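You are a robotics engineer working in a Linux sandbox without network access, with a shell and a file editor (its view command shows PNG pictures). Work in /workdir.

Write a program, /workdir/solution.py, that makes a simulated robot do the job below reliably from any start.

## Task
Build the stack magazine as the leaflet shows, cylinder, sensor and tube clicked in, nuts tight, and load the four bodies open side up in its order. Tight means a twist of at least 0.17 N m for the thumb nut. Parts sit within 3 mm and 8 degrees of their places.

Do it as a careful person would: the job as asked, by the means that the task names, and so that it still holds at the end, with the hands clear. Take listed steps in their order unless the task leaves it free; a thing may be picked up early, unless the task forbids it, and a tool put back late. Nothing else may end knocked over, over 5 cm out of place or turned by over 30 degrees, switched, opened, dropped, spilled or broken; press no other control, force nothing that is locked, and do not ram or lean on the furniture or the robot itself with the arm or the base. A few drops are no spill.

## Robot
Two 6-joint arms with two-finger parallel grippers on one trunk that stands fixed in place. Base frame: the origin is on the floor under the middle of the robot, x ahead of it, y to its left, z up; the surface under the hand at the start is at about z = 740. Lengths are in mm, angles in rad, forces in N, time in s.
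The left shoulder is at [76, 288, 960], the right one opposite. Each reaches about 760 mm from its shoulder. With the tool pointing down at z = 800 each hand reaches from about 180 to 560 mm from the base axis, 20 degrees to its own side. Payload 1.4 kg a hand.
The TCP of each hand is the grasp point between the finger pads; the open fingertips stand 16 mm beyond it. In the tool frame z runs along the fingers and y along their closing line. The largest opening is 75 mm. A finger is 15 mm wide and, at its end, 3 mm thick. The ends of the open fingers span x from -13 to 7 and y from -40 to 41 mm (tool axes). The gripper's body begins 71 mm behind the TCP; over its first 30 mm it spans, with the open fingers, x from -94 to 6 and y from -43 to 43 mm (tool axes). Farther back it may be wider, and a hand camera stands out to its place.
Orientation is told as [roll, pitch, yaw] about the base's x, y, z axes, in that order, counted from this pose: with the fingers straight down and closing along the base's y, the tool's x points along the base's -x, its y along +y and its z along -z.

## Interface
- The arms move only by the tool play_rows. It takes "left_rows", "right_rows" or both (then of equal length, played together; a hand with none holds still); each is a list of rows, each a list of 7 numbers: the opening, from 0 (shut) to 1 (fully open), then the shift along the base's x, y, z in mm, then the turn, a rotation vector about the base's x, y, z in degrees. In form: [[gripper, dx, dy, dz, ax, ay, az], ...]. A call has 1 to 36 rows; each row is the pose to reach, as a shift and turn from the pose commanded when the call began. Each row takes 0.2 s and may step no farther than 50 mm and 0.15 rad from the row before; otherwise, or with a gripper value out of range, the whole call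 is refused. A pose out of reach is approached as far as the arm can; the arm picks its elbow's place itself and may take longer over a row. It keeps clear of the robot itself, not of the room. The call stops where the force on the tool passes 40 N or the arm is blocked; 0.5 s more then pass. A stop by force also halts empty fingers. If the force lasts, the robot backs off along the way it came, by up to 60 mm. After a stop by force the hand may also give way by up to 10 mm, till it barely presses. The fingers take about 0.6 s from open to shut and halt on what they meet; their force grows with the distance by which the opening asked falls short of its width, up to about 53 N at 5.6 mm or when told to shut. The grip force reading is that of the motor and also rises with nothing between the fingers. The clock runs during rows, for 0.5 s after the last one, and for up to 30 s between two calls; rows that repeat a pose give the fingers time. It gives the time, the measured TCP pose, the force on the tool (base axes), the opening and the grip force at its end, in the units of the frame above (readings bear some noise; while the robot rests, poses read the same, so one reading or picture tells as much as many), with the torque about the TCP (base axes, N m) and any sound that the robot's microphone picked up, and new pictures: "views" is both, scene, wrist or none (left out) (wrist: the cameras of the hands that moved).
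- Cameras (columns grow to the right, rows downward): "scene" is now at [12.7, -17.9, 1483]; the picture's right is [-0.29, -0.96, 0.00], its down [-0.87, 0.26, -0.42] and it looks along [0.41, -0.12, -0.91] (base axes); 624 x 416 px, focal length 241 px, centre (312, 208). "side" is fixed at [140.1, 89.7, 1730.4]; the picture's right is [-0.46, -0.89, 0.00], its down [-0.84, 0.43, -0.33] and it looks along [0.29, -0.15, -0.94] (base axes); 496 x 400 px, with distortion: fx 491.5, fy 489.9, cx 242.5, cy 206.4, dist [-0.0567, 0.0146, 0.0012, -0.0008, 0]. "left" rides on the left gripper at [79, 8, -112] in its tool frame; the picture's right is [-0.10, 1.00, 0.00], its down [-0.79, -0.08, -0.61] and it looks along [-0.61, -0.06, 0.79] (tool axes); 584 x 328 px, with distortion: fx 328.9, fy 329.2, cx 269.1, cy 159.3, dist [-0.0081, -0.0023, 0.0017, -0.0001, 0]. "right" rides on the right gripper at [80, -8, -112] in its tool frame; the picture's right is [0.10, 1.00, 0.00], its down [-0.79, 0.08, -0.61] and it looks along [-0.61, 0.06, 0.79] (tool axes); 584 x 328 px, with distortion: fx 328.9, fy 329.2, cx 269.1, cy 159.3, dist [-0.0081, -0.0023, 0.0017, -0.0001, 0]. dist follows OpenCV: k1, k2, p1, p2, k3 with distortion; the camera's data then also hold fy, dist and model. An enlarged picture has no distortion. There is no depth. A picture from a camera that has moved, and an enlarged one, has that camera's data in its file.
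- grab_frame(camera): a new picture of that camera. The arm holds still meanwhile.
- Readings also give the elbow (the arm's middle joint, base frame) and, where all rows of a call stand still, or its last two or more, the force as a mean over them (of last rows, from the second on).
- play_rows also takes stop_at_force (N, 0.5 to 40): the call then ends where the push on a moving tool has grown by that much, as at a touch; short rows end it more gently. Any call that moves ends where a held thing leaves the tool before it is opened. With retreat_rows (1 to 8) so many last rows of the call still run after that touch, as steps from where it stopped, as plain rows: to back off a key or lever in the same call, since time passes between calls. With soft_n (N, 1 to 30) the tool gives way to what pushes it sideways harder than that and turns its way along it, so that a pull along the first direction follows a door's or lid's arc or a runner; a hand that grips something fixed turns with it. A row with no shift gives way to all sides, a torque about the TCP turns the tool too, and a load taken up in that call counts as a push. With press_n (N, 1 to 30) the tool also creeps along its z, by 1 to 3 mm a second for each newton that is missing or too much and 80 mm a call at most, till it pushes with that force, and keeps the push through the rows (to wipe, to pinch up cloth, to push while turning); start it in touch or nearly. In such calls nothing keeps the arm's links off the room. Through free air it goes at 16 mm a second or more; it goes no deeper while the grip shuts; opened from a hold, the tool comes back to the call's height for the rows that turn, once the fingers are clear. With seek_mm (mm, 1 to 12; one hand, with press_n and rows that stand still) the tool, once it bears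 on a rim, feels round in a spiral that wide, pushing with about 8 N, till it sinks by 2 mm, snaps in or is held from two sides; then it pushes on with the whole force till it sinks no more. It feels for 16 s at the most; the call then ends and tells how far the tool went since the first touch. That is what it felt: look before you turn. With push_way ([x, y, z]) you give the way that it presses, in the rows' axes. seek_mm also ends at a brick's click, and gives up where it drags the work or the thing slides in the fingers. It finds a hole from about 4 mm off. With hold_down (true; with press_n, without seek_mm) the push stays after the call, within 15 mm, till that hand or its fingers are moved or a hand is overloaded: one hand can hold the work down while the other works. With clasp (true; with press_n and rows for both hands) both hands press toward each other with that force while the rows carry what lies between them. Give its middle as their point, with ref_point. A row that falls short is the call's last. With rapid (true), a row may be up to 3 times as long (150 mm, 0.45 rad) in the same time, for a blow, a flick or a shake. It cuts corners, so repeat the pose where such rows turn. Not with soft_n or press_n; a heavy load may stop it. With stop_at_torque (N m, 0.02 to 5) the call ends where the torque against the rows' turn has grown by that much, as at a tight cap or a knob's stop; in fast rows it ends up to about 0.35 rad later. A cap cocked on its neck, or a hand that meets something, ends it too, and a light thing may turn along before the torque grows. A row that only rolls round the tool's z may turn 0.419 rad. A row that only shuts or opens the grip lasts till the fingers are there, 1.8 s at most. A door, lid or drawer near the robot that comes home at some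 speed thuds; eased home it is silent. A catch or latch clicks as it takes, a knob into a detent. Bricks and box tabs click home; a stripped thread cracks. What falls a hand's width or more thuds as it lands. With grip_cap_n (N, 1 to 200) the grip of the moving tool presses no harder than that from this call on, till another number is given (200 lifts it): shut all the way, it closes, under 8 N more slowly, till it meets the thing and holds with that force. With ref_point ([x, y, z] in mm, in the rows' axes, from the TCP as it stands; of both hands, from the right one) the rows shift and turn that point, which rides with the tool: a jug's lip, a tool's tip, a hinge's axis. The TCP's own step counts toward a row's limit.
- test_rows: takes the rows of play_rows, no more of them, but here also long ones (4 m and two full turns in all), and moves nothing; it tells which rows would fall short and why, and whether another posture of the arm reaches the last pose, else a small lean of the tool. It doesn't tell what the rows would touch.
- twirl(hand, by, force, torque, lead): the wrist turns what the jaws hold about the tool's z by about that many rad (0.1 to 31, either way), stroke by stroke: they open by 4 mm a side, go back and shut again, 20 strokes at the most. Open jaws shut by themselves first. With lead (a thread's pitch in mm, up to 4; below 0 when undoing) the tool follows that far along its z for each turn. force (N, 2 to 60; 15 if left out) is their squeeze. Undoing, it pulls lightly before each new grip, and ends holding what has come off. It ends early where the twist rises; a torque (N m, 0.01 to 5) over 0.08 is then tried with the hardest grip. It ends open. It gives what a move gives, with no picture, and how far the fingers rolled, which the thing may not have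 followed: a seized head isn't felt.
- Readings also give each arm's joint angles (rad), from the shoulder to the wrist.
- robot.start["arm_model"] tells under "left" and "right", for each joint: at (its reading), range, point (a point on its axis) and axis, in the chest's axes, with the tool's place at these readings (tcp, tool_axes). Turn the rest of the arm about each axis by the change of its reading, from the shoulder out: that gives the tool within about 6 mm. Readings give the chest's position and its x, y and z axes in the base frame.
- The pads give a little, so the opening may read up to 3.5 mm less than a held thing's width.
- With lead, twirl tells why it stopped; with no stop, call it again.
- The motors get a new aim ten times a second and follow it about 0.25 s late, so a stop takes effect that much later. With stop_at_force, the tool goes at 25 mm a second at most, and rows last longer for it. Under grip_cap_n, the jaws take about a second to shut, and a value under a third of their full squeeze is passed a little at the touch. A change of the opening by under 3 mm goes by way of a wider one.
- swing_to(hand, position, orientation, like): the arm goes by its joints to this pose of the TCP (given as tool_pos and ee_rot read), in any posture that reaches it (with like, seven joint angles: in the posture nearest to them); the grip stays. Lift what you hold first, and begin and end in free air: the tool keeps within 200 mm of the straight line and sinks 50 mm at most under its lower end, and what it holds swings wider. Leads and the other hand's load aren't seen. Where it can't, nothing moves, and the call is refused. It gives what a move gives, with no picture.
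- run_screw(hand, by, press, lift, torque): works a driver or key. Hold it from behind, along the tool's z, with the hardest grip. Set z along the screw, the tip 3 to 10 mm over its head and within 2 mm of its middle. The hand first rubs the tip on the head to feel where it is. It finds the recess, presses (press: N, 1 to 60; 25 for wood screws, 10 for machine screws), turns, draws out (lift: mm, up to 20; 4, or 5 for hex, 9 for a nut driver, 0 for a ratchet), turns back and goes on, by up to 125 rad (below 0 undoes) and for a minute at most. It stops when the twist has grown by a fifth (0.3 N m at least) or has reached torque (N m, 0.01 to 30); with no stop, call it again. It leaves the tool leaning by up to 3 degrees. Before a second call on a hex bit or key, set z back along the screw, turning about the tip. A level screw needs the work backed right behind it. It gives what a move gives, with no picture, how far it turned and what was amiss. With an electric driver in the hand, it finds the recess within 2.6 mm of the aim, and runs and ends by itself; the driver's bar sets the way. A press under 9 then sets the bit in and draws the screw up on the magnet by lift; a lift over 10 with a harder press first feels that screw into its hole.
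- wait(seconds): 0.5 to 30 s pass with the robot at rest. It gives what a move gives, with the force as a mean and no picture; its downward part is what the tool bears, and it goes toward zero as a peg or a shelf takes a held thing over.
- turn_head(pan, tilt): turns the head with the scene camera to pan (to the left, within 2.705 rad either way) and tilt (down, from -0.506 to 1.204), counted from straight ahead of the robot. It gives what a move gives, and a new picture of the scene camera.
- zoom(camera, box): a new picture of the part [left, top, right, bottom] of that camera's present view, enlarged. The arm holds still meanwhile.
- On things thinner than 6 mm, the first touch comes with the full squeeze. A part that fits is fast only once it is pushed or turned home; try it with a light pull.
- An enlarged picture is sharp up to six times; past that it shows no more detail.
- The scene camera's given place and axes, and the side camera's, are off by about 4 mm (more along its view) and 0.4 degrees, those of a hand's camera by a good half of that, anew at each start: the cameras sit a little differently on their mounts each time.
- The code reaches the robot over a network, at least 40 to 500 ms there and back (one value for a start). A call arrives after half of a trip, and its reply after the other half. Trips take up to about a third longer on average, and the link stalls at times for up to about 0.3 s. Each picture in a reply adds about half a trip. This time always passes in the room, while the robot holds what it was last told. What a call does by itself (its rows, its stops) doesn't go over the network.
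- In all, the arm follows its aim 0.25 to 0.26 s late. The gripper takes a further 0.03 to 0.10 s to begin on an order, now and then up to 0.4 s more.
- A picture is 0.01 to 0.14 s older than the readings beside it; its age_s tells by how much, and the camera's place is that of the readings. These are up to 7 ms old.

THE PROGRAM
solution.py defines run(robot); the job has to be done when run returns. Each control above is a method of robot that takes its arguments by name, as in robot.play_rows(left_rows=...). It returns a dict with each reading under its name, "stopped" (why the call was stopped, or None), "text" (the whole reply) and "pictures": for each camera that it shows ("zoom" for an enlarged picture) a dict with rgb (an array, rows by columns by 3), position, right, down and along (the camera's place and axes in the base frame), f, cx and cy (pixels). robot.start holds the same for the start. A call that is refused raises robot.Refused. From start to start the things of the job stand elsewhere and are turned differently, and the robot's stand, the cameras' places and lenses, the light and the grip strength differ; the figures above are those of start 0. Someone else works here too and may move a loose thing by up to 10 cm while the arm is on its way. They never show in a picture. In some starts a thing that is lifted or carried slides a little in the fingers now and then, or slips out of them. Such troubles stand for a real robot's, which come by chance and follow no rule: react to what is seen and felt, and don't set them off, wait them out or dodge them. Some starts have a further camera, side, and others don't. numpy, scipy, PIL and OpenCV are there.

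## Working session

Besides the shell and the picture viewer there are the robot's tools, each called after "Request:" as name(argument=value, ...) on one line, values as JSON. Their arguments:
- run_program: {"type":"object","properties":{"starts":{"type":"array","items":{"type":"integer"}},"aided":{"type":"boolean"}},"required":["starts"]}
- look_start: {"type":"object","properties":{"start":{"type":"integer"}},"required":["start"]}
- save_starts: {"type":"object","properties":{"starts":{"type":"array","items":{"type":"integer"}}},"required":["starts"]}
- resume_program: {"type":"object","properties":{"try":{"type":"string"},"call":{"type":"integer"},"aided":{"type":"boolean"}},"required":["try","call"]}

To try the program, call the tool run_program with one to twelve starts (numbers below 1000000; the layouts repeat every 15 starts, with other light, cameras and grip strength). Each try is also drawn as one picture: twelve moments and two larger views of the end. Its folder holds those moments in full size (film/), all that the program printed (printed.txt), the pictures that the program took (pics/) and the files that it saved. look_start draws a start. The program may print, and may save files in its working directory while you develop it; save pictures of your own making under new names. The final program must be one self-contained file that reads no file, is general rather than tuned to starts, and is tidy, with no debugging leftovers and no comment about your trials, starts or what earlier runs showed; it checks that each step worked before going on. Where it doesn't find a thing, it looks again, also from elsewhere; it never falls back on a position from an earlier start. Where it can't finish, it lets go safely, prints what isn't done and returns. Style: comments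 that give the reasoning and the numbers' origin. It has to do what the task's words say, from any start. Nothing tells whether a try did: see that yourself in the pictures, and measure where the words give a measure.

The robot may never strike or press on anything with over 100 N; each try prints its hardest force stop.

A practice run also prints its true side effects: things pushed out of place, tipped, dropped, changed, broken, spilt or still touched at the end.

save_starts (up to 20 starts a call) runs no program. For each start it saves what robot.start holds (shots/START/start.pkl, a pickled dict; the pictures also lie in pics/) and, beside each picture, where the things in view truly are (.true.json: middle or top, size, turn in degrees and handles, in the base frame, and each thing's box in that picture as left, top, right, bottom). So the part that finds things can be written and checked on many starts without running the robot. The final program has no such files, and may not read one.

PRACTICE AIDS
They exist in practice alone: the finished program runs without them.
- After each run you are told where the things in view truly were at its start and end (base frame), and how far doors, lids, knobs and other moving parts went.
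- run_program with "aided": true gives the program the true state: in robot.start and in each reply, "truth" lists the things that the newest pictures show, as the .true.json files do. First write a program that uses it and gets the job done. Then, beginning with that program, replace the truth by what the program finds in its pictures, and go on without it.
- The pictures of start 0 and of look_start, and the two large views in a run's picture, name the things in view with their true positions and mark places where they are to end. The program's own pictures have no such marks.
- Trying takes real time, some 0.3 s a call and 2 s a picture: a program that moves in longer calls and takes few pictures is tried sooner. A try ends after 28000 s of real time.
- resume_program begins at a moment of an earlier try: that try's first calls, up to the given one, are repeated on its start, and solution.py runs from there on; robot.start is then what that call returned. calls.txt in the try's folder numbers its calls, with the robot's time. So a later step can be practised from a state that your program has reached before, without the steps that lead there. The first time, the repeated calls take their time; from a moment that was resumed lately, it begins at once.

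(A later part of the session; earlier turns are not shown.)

```bash
cd /workdir; cat src/80_plan.py; cat src/30_parts.py
```

```text
# ---------------------------------------------------------------------------
# Planning: which hand takes a part, how, and by way of which spot on the table.
# ---------------------------------------------------------------------------

PAD = np.array([-1.0, 0.0, 10.0])  # the point of the pads that takes hold, 6 mm from their end
ROOM_TO_TAKE, ROOM_TO_LEAVE = 14.0, 8.0  # how much wider than the part the fingers stand
LEAST_SLACK, SEAT_SLACK = 0.05, 0.08  # rad; lining up at a seat takes more
STOP_COST = 3.0  # setting a part down on the way counts as much as leaning by 40 degrees twice


class Grips:
    """Ways to hold a part: the tool's poses in the part's frame, each with a width and a cost.

    The hand may lean about its closing line, which is what gives it the reach for far things, and
    take hold a little higher to clear what is beneath. up is the upward direction in the part's
    frame where it is taken; where it is left upright, the hand leans by lean at most.
    """

    def __init__(self, holds, up=EZ, lean=55 * DEG, rises=(0, 1.5, 3, 4.5)):
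        tools, widths, costs = [], [], []
        for (point, axis, width, cost), way, angle in itertools.product(holds, (1, -1), range(-55, 56, 5)):
            y = way * axis
            z = rot(angle * DEG * y) @ -EZ
            if abs(angle) * DEG > lean or up @ z > -np.cos(56 * DEG) or abs(up @ y) > 0.2:
                continue
            axes = np.c_[np.cross(y, z), y, z]
            for rise in rises:
                tools.append(pose(point + rise * unit(up + EZ) - axes @ PAD, axes))
                widths.append(width)
                costs.append(cost + rise / 10)
        self.tools, self.widths, self.costs = np.reshape(tools, (-1, 4, 4)), np.array(widths), np.array(costs)

    def rate(self, arm, places, relief=None, seat=None):
        """The cost of each grip at each of the part's places, on the table or in a seat's turns:
        infinite if out of reach or blocked."""
        hover, room, least = (seat.depth + 15, ROOM_TO_LEAVE, SEAT_SLACK) if seat else (35, ROOM_TO_TAKE, LEAST_SLACK)
        tools = np.asarray(places)[..., None, :, :] @ self.tools
        slack = np.minimum(arm.slack(tools), arm.slack(pose(hover * EZ) @ tools) + 0.02)
        lean = np.arccos(np.clip(-tools[..., 2, 2], -1, 1))
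        costs = np.where(slack > least, (lean / (35 * DEG)) ** 2 + 0.06 / np.maximum(slack, 0.01), np.inf)
        costs += arm.dislike(tools) + (seat.costs[:, None] if seat else 0)
        for width in set(self.widths) if relief else ():
            chosen = np.isfinite(costs) & (self.widths == width)
            if chosen.any():
                clear = relief.clearance(tools[chosen], cached_points(min(width + room, FULL_OPENING))) >= 0
                costs[chosen] += np.where(clear, 0, np.inf)
        return costs


class Move:
    """One hand takes a thing with the tool at hold (in the thing's frame) and leaves it at goal."""

    def __init__(self, arm, thing, hold, width, goal, cost):
        self.arm, self.thing, self.hold, self.width, self.goal, self.cost = arm, thing, hold, width, goal, cost
        self.path = [thing.place, goal]


def cheapest(moves):
    return min(filter(None, moves), key=lambda move: move.cost, default=None)


def alike(thing):
    """The poses that a thing may be said to have, all with the same side up."""
    places = thing.place @ thing.kind.spins
    return places[np.linalg.norm(places[:, 2, :3] - places[0, 2, :3], axis=1) < 0.1]


def plan_move(cell, thing, goal, seat=None):
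    """The best move of a thing to goal, which is that seat's place or one on the table; or None."""
    here, there = alike(thing), goal @ (seat or thing.kind).spins
    up = here[0, 2, :3]
    grips = Grips(seat.holds, up, seat.lean) if seat else Grips(thing.kind.holds, up)
    reliefs = cell.relief(), cell.relief(without=thing)
    best = None
    for arm in cell.arms if len(grips.tools) else ():
        take, leave = grips.rate(arm, here, reliefs[0]), grips.rate(arm, there, reliefs[1], seat)
        costs = take.min(0) + leave.min(0) + grips.costs
        k = costs.argmin()
        if costs[k] < (best.cost if best else np.inf):
            spin = inv(thing.place) @ here[take[:, k].argmin()]
            best = Move(arm, thing, spin @ grips.tools[k], grips.widths[k],
                        there[leave[:, k].argmin()] @ inv(spin), costs[k])
    return best


def free_places(cell, thing, lane):
    """Upright poses on the table, by spot and turn, and how much room each leaves round the thing."""
    spots = itertools.product(np.arange(cell.table_front + 25, 570, 25), np.arange(-420, cell.wall - 100, 30))
    places = np.array([flat_pose(x, y, TABLE_Z, 0) for x, y in spots])[:, None] @ KINDS["nut"].spins
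    rim = apply(places, thing.shape.corners[::3].tolist() + [(0, 0, 0)])
    ground = Shape(1000)
    if lane is not None:
        ground.prism(lane, TABLE_Z, TABLE_Z + 1, "table")
    room = Relief(cell.items([thing]) + cell.fixtures + [(ground, pose())]).distance(rim).min(-1)
    room[rim[..., 0].min(-1) < cell.table_front + 15] = 0
    return places[room.max(1) > 20], room[room.max(1) > 20]


def plan_stop(cell, thing, goal, seat, lane=None):
    """The best move of a thing to a free spot, from where it is to go on to goal; or None."""
    places, room = free_places(cell, thing, lane)
    here = alike(thing)
    first = Grips(thing.kind.holds, here[0, 2, :3], rises=(1.5, 4.5))
    second = Grips(seat.holds, EZ, seat.lean, rises=(0,))
    legs, relief = np.full((2, *room.shape), np.inf), cell.relief()
    for arm in cell.arms if len(first.tools) else ():
        take = first.rate(arm, here, relief).min(0) + first.costs
        leave = second.rate(arm, goal @ seat.spins, seat=seat).min(0) + second.costs
        for leg, grips, end in zip(legs, (first, second), (take, leave)):
            if np.isfinite(end).any():
                np.minimum(leg, (grips.rate(arm, places) + end).min(-1), out=leg)
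    # Turns that leave the thing the same needn't be the same for both legs.
    legs = legs.reshape(2, len(places), len(thing.kind.spins), -1).min(2)
    places, room = places[:, :legs.shape[2]], room[:, :legs.shape[2]]
    # Where one stop won't do, the thing comes nearer to the ground that both hands share.
    nearer = 4 * STOP_COST + np.linalg.norm(places[..., :2, 3] - (cell.table_front, 0), axis=-1) / 50
    costs = legs[0] + np.minimum(legs[1], nearer) + np.where(room > 20, (35 / np.maximum(room, 1)) ** 2, np.inf)
    for k in np.argsort(costs, axis=None)[:12]:
        move = np.isfinite(costs.flat[k]) and plan_move(cell, thing, places.reshape(-1, 4, 4)[k])
        if move:
            move.cost = costs.flat[k] + STOP_COST
            return move
    return None


def lane_of(move):
    """The outline of the ground that a thing and the hand's low parts sweep along a move's path."""
    hand = apply(move.hold, np.vstack(cached_points(move.width + ROOM_TO_TAKE)))
    points = apply(move.path, np.r_[move.thing.shape.corners, hand]).reshape(-1, 3)
    return outline_of(points[points[:, 2] < TABLE_Z + 65])


def in_lane(cell, move):
    """The parts that are in the way of that move, the nearest to the robot first."""
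    lane, now = lane_of(move), outline_of(move.thing.corners)
    things = [t for t in cell.loose() if t is not move.thing
              and beside(lane, t.corners) < min(18, beside(now, t.corners) - 1)]
    return sorted(things, key=lambda t: t.place[0, 3])


def plan_aside(cell, move, base_place):
    """A move of one of the parts that are in another move's way."""
    for thing in in_lane(cell, move):
        seat = next(seat for seat in cell.seats if seat.name == thing.name and not seat.part)
        aside = plan_stop(cell, thing, base_place @ seat.pose, seat, lane_of(move))
        if aside:
            return aside
    raise Trouble(f"no hand can get at the {move.thing.name}")


def plan_step(cell, seat):
    """The next move toward filling a seat, and whether it ends there."""
    goal, things = cell.base.place @ seat.pose, cell.loose(seat.name)
    direct = cheapest(plan_move(cell, thing, goal, seat) for thing in things)
    if direct and direct.cost < STOP_COST + 1.5:
        return direct, True
    move = cheapest([direct] + [plan_stop(cell, thing, goal, seat) for thing in things])
    if move:
        return move, move is direct
    # Neighbours are in the way of the grip that would be the best without them.
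    wishes = []
    for thing, arm in itertools.product(things, cell.arms):
        here = alike(thing)
        grips = Grips(thing.kind.holds, here[0, 2, :3])
        relief = Relief([(t.shape, t.place) for t in cell.things if t is thing or t not in cell.loose()] + cell.fixtures)
        costs = grips.rate(arm, here, relief) + grips.costs
        wishes += [Move(arm, thing, inv(thing.place) @ here[j] @ grips.tools[k], grips.widths[k], thing.place, costs[j, k])
                   for j, k in np.argwhere(np.isfinite(costs))]
    if not wishes:
        raise Trouble(f"the {seat.name} is out of reach")
    return plan_aside(cell, cheapest(wishes), cell.base.place), False


def nut_slack(cell, places):
    """How well the studs can be reached from straight above, with the base at each of these places."""
    rolls = KINDS["nut"].spins @ pose(axes=DOWN)
    slack = [[arm.slack(places[:, None] @ pose((*stud, STUD_TOP + 20)) @ rolls) for arm in cell.arms] for stud in STUDS]
    return np.sort(slack)[..., -10].max(1).min(0)  # over more than half a turn of the hand


def towed(place, post, way):
    """The base's pose after one post has been pulled by way; it swings in behind like a trailer.

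    Its friction against turning acts as if it stood on a ring of 50 mm radius.
    """
    lever = place[:3, :3] @ (*post, 0)
    angle = wrap(np.arctan2(lever[1], lever[0]) - np.arctan2(way[1], way[0]))
    left = 2 * np.arctan(np.tan(angle / 2) * np.exp(-norm(way) * norm(post) / (50 ** 2 + norm(post) ** 2)))
    return shifted(place, lever + way) @ flat_pose(0, 0, 0, left - angle) @ pose((-post[0], -post[1], 0))


def efforts_at(cell, places):
    """What each part costs with the base at each of these places: as it lies now, and set aside."""
    efforts = {}
    for seat in (seat for seat in cell.seats if not seat.part):
        grips = Grips(seat.holds, EZ, seat.lean, rises=(0,))
        goals = (places @ seat.pose)[:, None] @ seat.spins
        leave = np.array([grips.rate(arm, goals, seat=seat).min(1) + grips.costs for arm in cell.arms])
        for thing in [t for t in cell.loose(seat.name) if t not in efforts][:1]:
            take = np.array([grips.rate(arm, alike(thing)).min(0) for arm in cell.arms])
            stop = leave.min((0, 2)) + STOP_COST + 1
            efforts[thing] = np.minimum((take[:, None] + leave).min((0, 2)), stop), stop
    return efforts


def drags_by(cell, post, holds):
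    """The drags by these holds at a post that leave the base well placed, each with the effort of
    the whole job; and the move that leaves it where it is, if that will do."""
    base = cell.base
    ways = np.array([(0, 0, 0), *itertools.product(range(-260, 121, 12), range(-300, 301, 15), [0])], float)
    ways = ways[ways @ base.place[:3, :3] @ (*post, 0) >= 0]  # a trailer can't be pushed
    places = np.array([towed(base.place, post, way) for way in ways])
    corners, fixtures = apply(places, base.shape.corners), Relief(cell.fixtures)
    # Less is asked of the place where it stands than of one to aim at, as a drag ends a little off.
    # It may even stand out over the table's edge, but for its middle and the spots still to be pressed.
    spare = np.where(ways.any(1), 1, 0)
    good = corners[..., 0].min(1) > cell.table_front
    spots = [(0, 0, 0)] + [seat.pose[:3, 3] for seat in cell.seats if not seat.done]
    good[0] = apply(base.place, spots)[:, 0].min() > cell.table_front + 15
    good &= fixtures.distance(corners).min(1) > 40 + 22 * spare
    if not all(seat.done for seat in cell.seats if seat.name == "nut"):
        good &= nut_slack(cell, places) > SEAT_SLACK + 0.01 + 0.04 * spare
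    ways, places = ways[good], places[good]
    efforts = efforts_at(cell, places)
    if good[0]:
        yield Move(None, base, None, 0, base.place, sum(e[0][0] for e in efforts.values()) - 2)
    grips = Grips(holds, rises=(0,))
    relief = Relief([(t.shape, t.place) for t in cell.things if t not in cell.loose()] + cell.fixtures)
    for arm in cell.arms:
        costs = grips.rate(arm, base.place, relief) + grips.rate(arm, places)
        for k in np.flatnonzero(np.isfinite(costs.min(1)) & ways.any(1)):
            grip = costs[k].argmin()
            move = Move(arm, base, grips.tools[grip], grips.widths[grip], places[k], costs[k, grip])
            count = int(norm(ways[k]) / 20) + 1
            move.path = [towed(base.place, post, ways[k] * step / count) for step in range(count + 1)]
            aside = in_lane(cell, move)
            move.cost += norm(ways[k]) / 100 + sum(e[t in aside][k] for t, e in efforts.items())
            room = fixtures.distance(apply(move.path, base.shape.corners)).min(1)
            if room.min() > min(35, room[0] - 3):  # its far corner swings out toward the leaflet
                yield move


def plan_drag(cell):
    """The drag that brings the base to where the job takes the least effort; None if it had best stay."""
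    handles = [(post, [hold for hold in cell.base.kind.holds if hold[0][:2] == post]) for post in STUDS]
    if any(seat.part for seat in cell.seats if seat.name == "bridge"):  # it covers the posts, and doesn't swing
        handles = [((0, 0), [((-45, y, 46), EX, 56, 0) for y in (-38, 0, 38)])]
    move = cheapest(move for post, holds in handles for move in drags_by(cell, post, holds))
    return move if move and move.arm and move.cost < np.inf else None


# ---------------------------------------------------------------------------
# The parts, measured by fitting these shapes to close pictures from many sides. Each has its
# origin under its middle. Rounded edges make boxes look 0.3 to 0.4 mm smaller all round.
# ---------------------------------------------------------------------------

STUDS = ((-45.0, 58.0), (-45.0, -58.0))
STUD_TOP = 63.0


def add_pocket(shape, x, y, floor, top):
    """Four 4 mm walls with a lead-in chamfer round the given inner span."""
    for axis, span, ends in ((0, x, y), (1, (y[0] - 4, y[1] + 4), x)):
        for end, way in zip(ends, (-1, 1)):
            shape.prism([(end, floor), (end + 4 * way, floor), (end + 4 * way, top),
                         (end + 1.2 * way, top), (end, top - 1.75)], *span, "black", axis)


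def base_shape():
    """+x points to the cylinder's end, +y to the sensor's side."""
    s = Shape(3.0)
    s.box((-121.4, 121.4), (-69.3, 69.3), (1.0, 8.2), "metal")
    s.box((-120, 117.3), (-29, 29), (8.2, 12.7), "metal")
    for way in (-1, 1):
        y = sorted((21.3 * way, 28.7 * way))
        s.box((-73.7, 35.0), y, (12.7, 37.4), "black")
        s.box((-119.85, -73.7), y, (12.7, 19.35), "black")
    for x, y in STUDS:
        s.rod((x, y, 8.2), 29.6, 7.9, "metal")
        s.rod((x, y, 37.8), 24.2, 2.97, "metal")
    s.box((-120, -113.3), (-20.7, 20.7), (12.7, 23.6), "black")
    s.box((31.6, 35.2), (-21.3, 21.3), (12.7, 23.6), "black")
    s.box((36, 116.7), (-15.45, 15.45), (12.7, 18.45), "metal")
    add_pocket(s, (39.5, 112.3), (-11.4, 11.4), 18.45, 24.75)
    add_pocket(s, (-110.6, -85.6), (37.5, 54.45), 8.2, 15.65)
    s.box((25, 95.1), (-55.1, -41), (8.2, 8.25), "label")
    return s


def pusher_shape():
    s = Shape(1.5)
    s.box((-26.7, 5.9), (-19.75, 19.75), (0.3, 21.6), "white")
    s.box((5.9, 26.8), (-19.8, 19.8), (0.3, 12.8), "white")
    s.bore((18, 0, 4), 8.8, 4.72, "hole")
    return s


def cylinder_shape():
    """The rod points along -x; the pin under its brass end enters the pusher's hole."""
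    s = Shape(1.5)
    for x in ((-24.1, -10.7), (33.7, 47.1)):
        s.box(x, (-10.75, 10.75), (0.4, 21.5), "metal")
    for x in (-17.5, 40.5):
        s.rod((x, 0, 21.5), 8.9, 4.5, "metal")
        s.rod((x, 0, 30.4), 1.4, 4.55, "blue")
        s.bore((x, 0, 30.4), 1.4, 3.35, "hole")
    s.rod((-10.7, 0, 11), 44.4, 9.0, "metal", EX)
    s.rod((-37.7, 0, 11), 13.6, 3.0, "metal", EX)
    s.box((-47.3, -37.7), (-4.7, 4.7), (8.4, 14.8), "brass")
    s.rod((-42.5, 0, 2.2), 6.2, 3.35, "metal")
    return s


def sensor_shape():
    """The red window is on the -y face."""
    s = Shape(1.2)
    s.box((-11.7, 11.7), (-7.7, 7.7), (0.4, 33.6), "yellow")
    s.rod((0, 0, 33.6), 8.0, 3.8, "metal")
    s.box((-6.9, 6.9), (-8.3, -7.7), (16, 30), "red")
    return s


def bridge_shape():
    s = Shape(2.5)
    x, y, cut = 27.65, 69.4, 6.4
    s.prism([(x, y - cut), (x - cut, y), (cut - x, y), (-x, y - cut),
             (-x, cut - y), (cut - x, -y), (x - cut, -y), (x, cut - y)], 0.2, 13.9, "black")
    s.bore((0, 0, 5), 8.9, 24.33, "black")
    s.bore((0, 0, 0.2), 4.9, 21.23, "black")
    for way in (-1, 1):
        s.bore((0, 58 * way, 0.2), 13.7, 3.6, "black")
    return s


def nut_shape():
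    s = Shape(1.0)
    for bottom, height, radius in ((1.1, 9.9, 10.95), (11, 1, 10)):  # its edges are chamfered
        s.rod((0, 0, bottom), height, radius, "brass")
        s.bore((0, 0, bottom), height, 3.35, "hole")
    return s


def tube_shape():
    s = Shape(2.0, clear=True)
    s.rod((0, 0, 0), 84, 24, "clear")
    s.bore((0, 0, 0), 84, 21.8, "clear")
    return s


def body_shape(colour):
    s = Shape(1.5)
    s.rod((0, 0, 0.2), 24.7, 19.7, colour)
    s.bore((0, 0, 4), 20.9, 17.04, "hole")
    s.rod((0, 0, 4), 20.7, 12.21, colour)
    s.bore((0, 0, 4), 20.7, 10.69, "hole")
    return s


class Kind:
    """A kind of part: its shape, how many turns about its upright leave it the same, and its holds.

    A hold is the point to put the pads on, the line along which they close, the width there and
    a cost. Holds that cost 1 or more serve only to move the part about on the table.
    """

    def __init__(self, shape, symmetry, *holds, tumbles=(EY, 2 * EY)):
        self.shape, self.holds = shape, holds
        self.spins = np.array([flat_pose(0, 0, 0, 2 * np.pi * k / symmetry) for k in range(symmetry)])
        self.height = shape.corners[:, 2].max()
        self.radius = np.linalg.norm(shape.corners[:, :2], axis=1).max()
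        # The attitudes in which it can lie, upright first, with its middle over the origin.
        self.rests = [pose()]
        for turn in tumbles:
            axes = rot(np.multiply(turn, np.pi / 2))
            corners = shape.corners @ axes.T
            self.rests.append(pose(-np.r_[corners.mean(0)[:2], corners[:, 2].min()], axes))


ROUND = 18  # round parts are planned for in steps of 20 degrees
BODY_COLOURS = ("purple", "yellow", "teal")
KINDS = {
    # The posts under the studs are the base's only handles that a hand can lean away from.
    "base": Kind(base_shape(), 1, *(((*stud, 24), axis, 16, 0) for stud in STUDS for axis in spokes(EZ, 24)[:12]),
                 tumbles=()),
    # In the channel there is room for the fingers only on the pusher's high block.
    "pusher": Kind(pusher_shape(), 1, ((-10.4, 0, 20.5), EX, 33, 0), ((0, 0, 8), EX, 54, 1.2),
                   ((-5, 0, 9), EY, 40, 1), tumbles=(EX, -EX, -EY, 2 * EX)),
    "cylinder": Kind(cylinder_shape(), 1, ((40.4, 0, 16), EY, 22, 0), ((-17.4, 0, 16), EY, 22, 0.3),
                     ((11.5, 0, 9), EY, 18, 1), ((-17.5, 0, 28), EX, 9, 4), ((40.5, 0, 28), EX, 9, 4),
                     tumbles=(EX, -EX)),
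    "sensor": Kind(sensor_shape(), 1, ((0, 0, 21), EX, 24, 0), ((0, 0, 21), EY, 16, 0.2),
                   tumbles=(EX, -EX, EY, -EY)),
    "bridge": Kind(bridge_shape(), 2, ((0, 0, 8), EX, 56, 0), tumbles=(2 * EX,)),
    "nut": Kind(nut_shape(), ROUND, ((0, 0, 8), EY, 22, 0), tumbles=(EY,)),
    "tube": Kind(tube_shape(), ROUND, ((0, 0, 40), EY, 48, 0), tumbles=(EY,)),
    # The fingers don't fit into the tube, so they leave a body's lower half free.
    **{colour + " body": Kind(body_shape(colour), ROUND, ((0, 0, 20), EY, 40, 0), ((0, 0, 10), EY, 40, 1))
       for colour in BODY_COLOURS},
}


class Seat:
    """Where a part belongs in the base's frame.

    It meets its guides depth mm higher up, and goes in if it lies within play mm there. The hand
    may lean by so many degrees while it brings it.
    """

    def __init__(self, name, position, depth, play, lean):
        self.name, self.pose, self.depth, self.play, self.lean = name, pose(position), depth, play, lean * DEG
        self.holds = [hold for hold in KINDS[name].holds if hold[3] < 1]
        self.spins = KINDS[name].spins  # the turns in which the part may come, and what each costs
        self.costs = np.zeros(len(self.spins))
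        self.clicks = name in ("cylinder", "sensor", "tube")
        self.part = None  # the thing that has been brought here
        self.done = False


def seats_for(colours):
    """The leaflet's steps 2 to 11, with bodies of these colours.

    A nut's seat is where its thread begins, a body's is where the hand lets it fall.
    """
    seats = [Seat("pusher", (2.5, 0, 12.5), 25, 0.8, 35), Seat("cylinder", (64.4, 0, 18.45), 6.3, 0.6, 25),
             Seat("sensor", (-98.1, 46, 8.2), 7.5, 0.6, 25), Seat("bridge", (-45, 0, 38), 25, 0.5, 30),
             *(Seat("nut", (*stud, 58), 5, 0.5, 0) for stud in STUDS), Seat("tube", (-45, 0, 42.3), 9.6, 0.6, 25),
             *(Seat(colour + " body", (-45, 0, 116.3), 10, 0.8, 35) for colour in colours)]
    # A body may tip toward one finger as they part. The first one, which has to pass between the
    # channel's walls, may only tip along the channel, or its edge can catch on one of them. The
    # next ones had better tip across it, so as not to knock the first one along.
    along = np.abs(seats[7].spins[:, 0, 1])
    seats[7].costs = np.where(along > 0.85, 0, np.inf)
    seats[8].costs = seats[9].costs = 1.5 * along ** 2
    return seats
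```

```bash
cd /workdir; cat src/70_robot.py src/60_world.py
```

```text
# ---------------------------------------------------------------------------
# The robot: cameras that measure, and arms that go where the belief says they truly are.
# ---------------------------------------------------------------------------

class Camera:
    """A camera whose true place differs from its reading by unknowns of the belief."""

    def __init__(self, cell, name):
        self.cell, self.name, self.belief = cell, name, cell.belief
        self.view = View(cell.robot.start["pictures"][name])  # the newest whole picture

    def frame(self):
        self.view = View(self.cell.robot.grab_frame(camera=self.name)["pictures"][self.name])
        return self.view

    def close_up(self, points, margin):
        """An enlarged picture of these points in the camera's frame, and margin mm round them."""
        pixels = self.view.project(points) + 0.5
        size = self.view.size
        span = np.ptp(pixels, axis=0) + 2 * margin * self.view.f / points[:, 2].mean()
        span = size * np.clip((span / size).max(), 1 / 6, 1)  # past six times there is no more detail
        corner = np.clip((pixels.min(0) + pixels.max(0) - span) / 2, 0, size - span)
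        box = [float(v) for v in (*corner, *(corner + span))]
        return View(self.cell.robot.zoom(camera=self.name, box=box)["pictures"]["zoom"])

    def fit(self, view, thing, loose=spread(0.15, 0.1 * DEG), doubt=None):
        """Fits a thing where the belief expects it; loose is how far it may be off besides.
        It is sought within doubt mm, or as far off and as much turned as the belief allows."""
        eye, eye_slopes = self.eye(view)
        guess, back = inv(eye) @ thing.place, inv(thing.place)
        slopes = adjoint(back) @ (thing.slopes() - eye_slopes)
        cov = slopes @ self.belief.cov @ slopes.T + loose
        joined = [seat.part for seat in self.cell.seats if seat.done and seat.part.host is thing]
        others = [(shape, back @ place) for shape, place in self.cell.items([thing, *joined], (eye[:3, 3], thing))]
        fit = Fit(view, thing.shape, guess, cov, lambda place: [(shape, place @ p) for shape, p in others] + self.own_items(),
                  [(part.shape, part.seat) for part in joined])
        fit.slopes, fit.expected, fit.thing = slopes, cov, thing
        up, step = back[:3, 2], 6 / thing.kind.radius  # a step turns the thing's ends by 6 mm
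        steps = 0 if doubt else min(round(2.5 * np.sqrt(up @ cov[3:, 3:] @ up) / step), 9)
        doubt = doubt or 3 * np.sqrt(np.linalg.eigvalsh(cov[:3, :3]).max()) + 2
        fit.search(doubt * view.f[0] / max(guess[2, 3], 60), np.outer(np.arange(-steps, steps + 1) * step, up))
        return fit.refine([width for width in (4, 2.5, 1.5, 0.8, 0.4) if width < max(2, doubt / 3)])

    def believe(self, fit):
        def miss():
            return pose_step(inv(fit.thing.place) @ self.eye(fit.view)[0] @ fit.place)

        self.belief.absorb(fit.slopes, fit.expected, fit.cov, miss)


class Head(Camera):
    def __init__(self, cell):
        super().__init__(cell, "scene")
        self.block = self.belief.add((4, 4, 7, 0.4 * DEG, 0.4 * DEG, 0.4 * DEG))  # as the task tells

    def eye(self, view):
        """The camera's true pose, and how it moves in the room with each unknown."""
        eye = view.pose @ step_pose(self.belief.mean[self.block])
        slopes = np.zeros((6, len(self.belief.mean)))
        slopes[:, self.block] = adjoint(eye)
        return eye, slopes

    def own_items(self):
        return []

    def mosaic(self, pan):
        """The table and the leaflet in one large picture, put together from nine enlarged ones."""
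        robot = self.cell.robot
        self.view = View(robot.turn_head(pan=pan, tilt=0.9)["pictures"]["scene"])
        self.belief.fade(self.block, 1, [1.5] * 3 + [0.15 * DEG] * 3)  # the neck doesn't repeat exactly
        tile = self.view.size / 4
        nearest = self.view.project(apply(inv(self.view.pose), (200, 0, TABLE_Z)))
        corner = np.clip(np.rint(nearest - tile * (1.5, 3)), 0, tile)
        tiles = [[robot.zoom(camera="scene", box=(np.tile(corner + tile * (i, j), 2) + (0, 0, *tile)).tolist())
                  ["pictures"]["zoom"] for i in range(3)] for j in range(3)]
        return View({**tiles[0][0], "rgb": np.vstack([np.hstack([t["rgb"] for t in row]) for row in tiles])})


class Arm(Camera):
    """An arm with its hand and camera.

    Its readings miss the truth by up to 6 degrees. A zero error and a slight gain error in each
    joint and a shift of its foot explain that but for a rest of about 0.8 mm and 0.15 degrees,
    which is new after each move (backlash, mostly) and four times as large while it presses.
    The sizes of all these errors were fitted to pictures of things whose places were known.
    """

    MIDDLE = np.array([0, 0.6, 1.4, 1.0, 0, 0])  # a usual posture, from which the gain errors count
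    ZEROS, GAINS = np.array([1, 1.2, 1.2, 2.5, 2, 3.3]) * DEG, np.array([-5, 0, -9, -10, 5, 0]) / 1000
    REST = np.array([0.8, 0.8, 0.6, 0.15 * DEG, 0.15 * DEG, 0.15 * DEG])

    def __init__(self, cell, hand):
        super().__init__(cell, hand)
        self.zeros, self.gains, self.foot, self.rest = map(
            self.belief.add, (self.ZEROS, [0.008] * 6, [25.0] * 3, self.REST))
        self.belief.mean[self.gains] = self.GAINS
        self.take(cell.robot.start)
        # In the first posture the errors nearly cancel at the fingertips.
        slopes = adjoint(pose(-self.reading[:3, 3])) @ self.slopes(self.reading)
        self.belief.observe(slopes[:3], (self.reading - self.tool)[:3, 3], (5, 5, 3))
        start, model = cell.robot.start, cell.robot.start["arm_model"][hand]
        tool = (pose(start["chest position"], np.transpose(start["chest axes"]))
                @ pose(model["tcp"], np.transpose(model["tool_axes"])))
        self.given_mount = self.mount = step_pose(pose_step(inv(tool) @ self.view.pose))
        self.opening = FULL_OPENING  # as ordered
        self.held = None  # the thing in the fingers
        self.taken = self.grip = None  # its pose in the tool's frame: as taken, and as last seen
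        self.clicked = self.calibrated = False
        self.errand, self.mishaps = PARKS[hand], []  # where it last went, and where that ended in trouble

    def take(self, reply):
        self.reply = reply
        axes = Rotation.from_euler("xyz", reply[self.name + "_ee_rot"]).as_matrix() @ DOWN
        self.reading = pose(reply[self.name + "_tool_pos"], axes)
        self.width = reply[self.name + "_gripper_width"]

    def true(self, reading):
        angles, points, axes = posture(self.name, reading)
        mean = self.belief.mean
        tool = bend(reading, points, axes, mean[self.zeros] + mean[self.gains] * (angles - self.MIDDLE))
        return shifted(tool, mean[self.foot]) @ step_pose(mean[self.rest])

    def reading_for(self, tool):
        reading = tool
        for _ in range(4):
            reading = reading @ inv(self.true(reading)) @ tool
        return reading

    @property
    def tool(self):
        return self.true(self.reading)

    def slopes(self, reading):
        """How the hand moves in the room with each of the belief's unknowns."""
        tool = self.true(reading)
        angles = posture(self.name, reading)[0]
        _, points, axes = posture(self.name, shifted(tool, -self.belief.mean[self.foot]))
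        slopes = np.zeros((6, len(self.belief.mean)))
        slopes[:, self.zeros] = np.c_[np.cross(points + self.belief.mean[self.foot], axes), axes].T
        slopes[:, self.gains] = slopes[:, self.zeros] * (angles - self.MIDDLE)
        slopes[:3, self.foot] = np.eye(3)
        slopes[:, self.rest] = adjoint(tool)
        return slopes

    def eye(self, view):
        reading = view.pose @ inv(self.given_mount)
        return self.true(reading) @ self.mount, self.slopes(reading)

    def own_items(self, held=True):
        items = [(cached_hand(round(self.width)), inv(self.mount))]
        if held and self.held:
            items.append((self.held.shape, inv(self.mount) @ self.grip))
        return items

    def find_fingers(self):
        """Measures where the camera sits on the hand, by the outline of the open fingers."""
        cov = adjoint(self.given_mount) @ spread((2, 2, 3), 0.25 * DEG) @ adjoint(self.given_mount).T
        fit = Fit(self.view, hand_shape(FULL_OPENING), inv(self.given_mount), cov)
        fit.search(20).refine([2, 1, 0.6, 0.4])
        if fit.support > 0.65:
            self.mount = inv(fit.place)
        return fit.support > 0.65

    def look_at_held(self, view, doubt):
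        """Measures how the held thing lies in the fingers. The pads centre it and square it."""
        cov = spread(np.multiply((1, 0.3, 1), doubt), np.multiply((0.5, 1.5, 0.5), doubt * DEG))
        cov = adjoint(inv(self.taken)) @ cov @ adjoint(inv(self.taken)).T
        fit = Fit(view, self.held.shape, inv(self.mount) @ self.taken, cov, lambda _: self.own_items(False))
        return fit.search((2 + 2 * doubt) * view.f[0] / 140).refine([1.5, 0.8, 0.4, 0.25])

    def joints(self, tools):
        """The joints' readings at these true poses, but for the small errors."""
        mean = self.belief.mean
        return posture(self.name, pose(-mean[self.foot]) @ tools)[0] - mean[self.zeros]

    def slack(self, tools):
        """How far (rad) the tightest joint is from its end; below zero the pose is out of reach.
        Each 2 mm that are left of the arm's length, or beside the robot's own body, count as 0.01 rad."""
        angles = self.joints(tools)
        room = np.minimum(angles - JOINT_LOW, JOINT_HIGH - angles).min(-1)
        bent = angles[..., 2] - FOREARM_BEND + min(self.belief.mean[self.zeros[2]], 0)
        length = UPPER_ARM * FOREARM / (UPPER_ARM + FOREARM) * bent * np.abs(bent) / 2
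        return np.minimum(room, np.minimum(0.025 + length / 200, 0.05 + trunk_room(self.name, tools) / 200))

    def dislike(self, tools):
        """A cost for poses like those at which something went wrong, so that a new try differs."""
        cost = np.zeros(np.shape(tools)[:-2])
        for mishap in self.mishaps:
            far = ((tools - mishap)[..., :2, 3] ** 2).sum(-1) / 50 ** 2
            turned = ((tools - mishap)[..., :3, :3] ** 2).sum((-1, -2)) / 0.5 ** 2
            cost += np.exp(-far - turned)
        return cost

    def call(self, control, **arguments):
        reply = getattr(self.cell.robot, control)(**arguments)
        for arm in self.cell.arms:
            arm.take(reply)
        self.belief.fade(self.rest, 0, self.REST)
        self.clicked |= "snap" in reply.get("heard", "")
        if self.name in reply.get("pictures", {}):
            self.view = View(reply["pictures"][self.name])
            self.reading = self.view.pose @ inv(self.given_mount)  # steadier than the tool's own reading
        return reply

    def play(self, steps, **options):
        """Plays rows, each a shift and a rotation vector."""
        rows = [[float(v) for v in (self.opening / FULL_OPENING, *step[:3], *step[3:] / DEG)] for step in steps]
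        reply = self.call("play_rows", **{self.name + "_rows": rows}, **options)
        if self.held and self.width < 4:
            thing, self.held = self.held, None
            raise Trouble(f"the {thing.name} has slipped out of the fingers")
        return reply

    def play_poses(self, readings, origin, **options):
        """Goes from the reading origin through the others. An arm that counts as blocked right at
        its goal only sticks in its joints."""
        stopped = self.play([row_to(origin, reading) for reading in readings], **options)["stopped"]
        if (stopped and "blocked" not in stopped) or norm((self.reading - readings[-1])[:3, 3]) > 20:
            raise Trouble(f"the {self.name} arm was held up ({stopped or 'short of its goal'})")

    def follow(self, path, pace=30.0, look=False, **options):
        """Moves along true poses at up to pace mm a row, easing in and out."""
        path = [self.reading] + [self.reading_for(tool) for tool in path]
        steps = [pose_step(inv(a) @ b) for a, b in zip(path, path[1:])]
        # Rows may turn by 0.15 rad, so 0.1 rad counts as much as 30 mm.
        marks = np.cumsum([0] + [max(norm(s[:3]), 300 * norm(s[3:]), 1e-3) for s in steps])
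        count = int(np.ceil(marks[-1] / pace)) + 2 * (marks[-1] > 10)
        speeds = np.minimum(np.minimum(np.arange(count) + 1, count - np.arange(count)), 3)
        poses = []
        for mark in np.cumsum(speeds) / speeds.sum() * marks[-1]:
            k = min(np.searchsorted(marks, mark), len(steps))
            poses.append(between(path[k - 1], path[k], (mark - marks[k - 1]) / (marks[k] - marks[k - 1])))
        origin, most = path[0], min(int(840 / pace), 35)  # rows in one call, for under half a turn
        while poses:
            batch, poses = poses[:most], poses[most:]
            if poses or not look:
                self.play_poses(batch, origin, **options)
            else:  # one more row lets it come to rest for the picture
                self.play_poses(batch + batch[-1:], origin, views="wrist", **options)
            origin = batch[-1]

    def settle(self, tool):
        """Comes down on a pose from 9 mm above it, and takes a picture.

        A joint sticks till its aim is about 2 mm off at the tool. A shrinking circle leaves every
        joint in the middle of that band, so the arm ends within about 0.4 mm of its usual miss.
        """
        shift, turn = gap(self.tool, tool)
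        if shift > 25 or turn > 0.1:
            self.follow([shifted(tool, 9 * EZ)], pace=12)
        heights = np.r_[5, np.linspace(9, 7, 8), 5.5, 4, 2.5, 1.3, 0.4, 0]
        radii = np.r_[1.5, np.linspace(3, 0, 8), np.zeros(6)]
        way = radii[:, None] * np.resize(spokes(EZ, 5), (len(radii), 3)) + np.outer(heights, EZ)
        self.play_poses([self.reading_for(shifted(tool, step)) for step in way], self.reading, views="wrist")

    def press(self, force, seconds, **options):
        """Pushes straight down. The push stays till the arm is moved or eased."""
        way = unit((self.reading_for(shifted(self.tool, -5 * EZ)) - self.reading)[:3, 3])
        self.play(np.zeros((round(seconds / 0.2), 6)), press_n=force, push_way=way.tolist(), **options)
        self.belief.fade(self.rest, 0, 4 * self.REST)

    def ease(self):
        """Takes a push off again; the soft arm's aim lies a millimetre deeper for each newton of it."""
        self.press(1, 1.2)

    def open(self, opening, **options):
        self.opening = min(opening, FULL_OPENING)
        return self.play(np.zeros((2, 6)), **options)

    def drop(self):
        """Lets the held thing fall. From a standstill and at full speed, both pads leave it at once."""
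        self.held, self.opening = None, FULL_OPENING
        self.call("play_rows", **{self.name + "_rows": [[opening] + [0.0] * 6 for opening in [0.0] * 5 + [1.0] * 2]})

    def raised(self, tool, height, least=0.04):
        """The pose that much higher, drawn back toward the shoulder if the reach is too short."""
        tool = shifted(tool, height * EZ)
        back = unit((SHOULDERS[self.name] - tool[:3, 3]) * [1, 1, 0])
        options = [shifted(tool, back * k) for k in range(0, 200, 5)]
        slack = self.slack(options)
        return options[np.argmax(slack >= min(least, slack.max()))]

    def vantage(self, point, roll, height):
        """A pose above a point, or as near to that as the arm gets, with the hand rolled so far."""
        out = unit((point - SHOULDERS[self.name]) * [1, 1, 0])
        axes = rot(np.arctan2(out[1], out[0]) * EZ) @ rot(-15 * DEG * EY) @ rot(roll * EZ) @ DOWN
        return self.raised(pose(point - 10 * out, axes), height, 0.15)

    def climb(self, tool, relief, points):
        """Poses that lead up from this one till these points of the hand are well clear of everything."""
        poses = [tool]
        while relief.clearance(poses[-1], ((), (), points)) < 6 and len(poses) < 50:
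            poses.append(self.raised(tool, 6 * len(poses)))
        return poses

    def way_across(self, start, end, relief, points):
        """Poses from start to end with all joints turning evenly, so that each of them is in reach.
        They are well clear of the things, and no nearer to the robot or the wall than need be."""
        zeros, foot = self.belief.mean[self.zeros], self.belief.mean[self.foot]
        ends = self.joints(np.array([start, end]))
        low, high = np.minimum(ends, JOINT_LOW + 0.06), np.maximum(ends, JOINT_HIGH - 0.06)
        best, spare = None, -12  # that much of the margin may be given up
        for detour in detours():
            stops = ends[0], *np.clip(ends + detour, low, high), ends[1]
            angles = np.vstack([np.linspace(a, b, int(np.abs(b - a).max() / 0.04) + 2) for a, b in zip(stops, stops[1:])])
            tools = pose(foot) @ tool_at(self.name, angles + zeros)
            room = np.minimum(trunk_room(self.name, tool_at(self.name, angles)),
                              self.cell.wall - 20 - apply(tools, points)[..., 1].max(-1))
            room = room.min() - min(0, room[0], room[-1])
            if room > spare and relief.clearance(tools, ((), (), points)).min() > 3:
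                best, spare = tools, room
                if spare > -3:
                    break
        if best is None:
            raise Trouble(f"the {self.name} arm finds no free way")
        return best

    def travel(self, goal, headroom=0, **options):
        """Goes up, across and down to goal, clear of all that is known and of whatever else may
        stand headroom mm high. The other arm makes room first."""
        for other in self.cell.arms:
            if other is not self and goal is not PARKS[self.name]:
                other.park()
        self.errand = goal
        relief = Relief(self.cell.items() + self.cell.easel, headroom)
        points = np.vstack(cached_points(round(max(self.opening, self.width))))
        if self.held:
            points = np.r_[points, apply(self.grip, self.held.shape.corners)]
        up, down = self.climb(self.tool, relief, points), self.climb(goal, relief, points)
        across = self.way_across(up[-1], down[-1], relief, points)
        # The errors also change a little with the posture, in ways that the belief doesn't model.
        change = np.sqrt(norm(self.joints(goal) - self.joints(self.tool)))
        self.belief.fade(np.r_[self.zeros, self.foot], 1, np.multiply([0.12 * DEG] * 6 + [1] * 3, change))
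        self.follow([*up[1:], *across, *down[::-1]], **options)

    def park(self):
        """Goes home, over the highest that a stray part could stand: the tube on the bridge."""
        if gap(self.tool, PARKS[self.name])[0] > 50:
            self.travel(PARKS[self.name], headroom=135)

    def viewpoint(self, eyes, target):
        """The handiest pose that puts the camera at one of these eyes (the first are the best) with
        the target above the fingers in its picture, and what that costs."""
        angles = itertools.product(range(0, 360, 15), range(-20, 41, 10), range(-30, 31, 15))
        axes = Rotation.from_euler("ZYX", list(angles), degrees=True).as_matrix() @ DOWN
        tools = np.tile(np.eye(4), (len(eyes), len(axes), 1, 1))
        tools[..., :3, :3], tools[..., :3, 3] = axes, eyes[:, None] - axes @ self.mount[:3, 3]
        points = np.einsum("ei,aij->eaj", target - eyes, axes @ self.mount[:3, :3])
        share = self.view.project(points) / self.view.size
        good = (np.abs(share - (0.47, 0.24)) < (0.3, 0.1)).all(-1) & (self.slack(tools) > 0.1)
        if good.any():
            good[good] = self.cell.relief().clearance(tools[good], ((), (), np.vstack(cached_points(FULL_OPENING)))) > 0
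        costs = np.linalg.norm(tools - self.tool, axis=-2) @ (1, 0, 1, 0.01) + np.linspace(0, 1, len(eyes))[:, None]
        costs += 3 * self.dislike(tools)
        best = np.unravel_index(np.where(good, costs, np.inf).argmin(), good.shape)
        return tools[best], costs[best] if good.any() else np.inf


def row_to(origin, goal):
    return np.r_[goal[:3, 3] - origin[:3, 3], rotvec(goal @ inv(origin))]


@functools.lru_cache(None)
def cached_hand(opening):
    return hand_shape(opening)


@functools.lru_cache(None)
def cached_points(opening):
    return hand_points(opening)


# ---------------------------------------------------------------------------
# What is known of the room.
# ---------------------------------------------------------------------------

TABLE_Z = 740.0


class Trouble(Exception):
    """A step didn't work. The job looks at the table anew and tries it again."""


class Belief:
    """A Kalman filter over the things' places and the errors of the arms and the head."""

    def __init__(self):
        self.mean, self.cov = np.zeros(0), np.zeros((0, 0))

    def add(self, deviations):
        """Makes room for further unknowns and gives their numbers."""
        block = len(self.mean) + np.arange(len(deviations))
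        self.mean, self.cov = np.pad(self.mean, (0, len(block))), np.pad(self.cov, (0, len(block)))
        self.fade(block, 0, deviations)
        return block

    def fade(self, block, kept, deviations):
        """Keeps that share of what is known of some unknowns, and adds fresh doubt."""
        self.mean[block] *= kept
        self.cov[block] *= kept
        self.cov[:, block] *= kept
        self.cov[block, block] += np.square(deviations)

    def observe(self, slopes, miss, deviations):
        """Takes in a measurement that lies so far from what was believed."""
        gain = self.cov @ slopes.T @ np.linalg.inv(slopes @ self.cov @ slopes.T + np.diag(np.square(deviations)))
        self.mean += gain @ miss
        self.cov -= gain @ slopes @ self.cov

    def absorb(self, slopes, expected, found, miss):
        """Takes in a fit whose covariance shrank from expected to found. miss() tells how far
        the fit lies from the belief; repeating the step makes up for the large turns."""
        gain = self.cov @ slopes.T @ np.linalg.inv(expected)
        left = miss() - slopes @ gain @ miss()
        for k in range(3):
            self.mean += gain @ (miss() - left * (k > 0))
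        self.cov -= gain @ (expected - found) @ gain.T


class Thing:
    """A thing that lies on the table in the attitude rest, or sits at seat in the frame of host."""

    def __init__(self, belief, name):
        self.belief, self.name, self.kind, self.shape = belief, name, KINDS[name], KINDS[name].shape
        self.block = belief.add(np.zeros(3))  # x, y, yaw
        self.host = self.seat = None
        self.rest, self.lost = pose(), True
        self.suspect = False  # it has given trouble, so it may have tumbled

    def lay(self, place, shift, turn):
        """Notes a new place on the table, good to that shift and turn."""
        self.host = self.seat = None
        self.lost = False
        self.rest = pose((0, 0, place[2, 3]), place[:3, :3])
        self.belief.fade(self.block, 0, (shift, shift, turn))
        self.belief.mean[self.block[:2]] = place[:2, 3]

    def doubt(self, shift, turn):
        self.belief.fade((self.host or self).block, 1, (shift, shift, turn))

    @property
    def place(self):
        if self.host:
            return self.host.place @ self.seat
        x, y, yaw = self.belief.mean[self.block]
        return flat_pose(x, y, 0, yaw) @ self.rest

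    @property
    def corners(self):
        return apply(self.place, self.shape.corners)

    def slopes(self):
        """How the thing moves in the room with each of the belief's unknowns."""
        if self.host:
            return self.host.slopes()
        out = np.zeros((6, len(self.belief.mean)))
        out[:, self.block] = adjoint(pose((*self.belief.mean[self.block[:2]], 0)))[:, [0, 1, 5]]
        return out


class Relief:
    """A map, in mm squares, of how high things stand. What is free in it can be reached from above."""

    ORIGIN, SIZE = np.array([150, -600]), (800, 1150)
    # Room to spare (beside, beneath) for the fingertips, the fingers' roots and the rest of the hand.
    MARGINS = ((2, 1.5), (6, 4), (14, 8))

    def __init__(self, items, least=0):
        self.top = np.full(self.SIZE, TABLE_Z, np.float32)
        hulls = [apply(place, solid.corners) for shape, place in items for solid in shape.solids]
        for corners in sorted(hulls, key=lambda corners: corners[:, 2].max()):
            cells = np.rint(outline_of(corners) - self.ORIGIN).astype(np.int32)
            cv2.fillConvexPoly(self.top, cells[:, ::-1].copy(), float(corners[:, 2].max()))
        np.maximum(self.top, TABLE_Z + least, out=self.top)

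    def layers(self):
        discs = (cv2.getStructuringElement(cv2.MORPH_ELLIPSE, (2 * side + 1,) * 2) for side, _ in self.MARGINS)
        return [cv2.dilate(self.top, disc) + beneath for disc, (_, beneath) in zip(discs, self.MARGINS)]

    def distances(self):
        return cv2.distanceTransform(np.uint8(self.top <= TABLE_Z), cv2.DIST_L2, 5)

    def look_up(self, layer, points):
        cells = np.clip(np.rint(points[..., :2] - self.ORIGIN).astype(int), 0, np.subtract(self.SIZE, 1))
        return layer[cells[..., 0], cells[..., 1]]

    def distance(self, points):
        """How far each point lies beside the nearest thing."""
        return self.look_up(self.distances, points)

    def clearance(self, tools, groups):
        """How far the tool could sink from each pose; groups has its points for each margin."""
        room = []
        for layer, points in zip(self.layers, groups):
            if len(points):
                points = apply(tools, points)
                room.append((points[..., 2] - self.look_up(layer, points)).min(-1))
        return np.min(room, 0)
```

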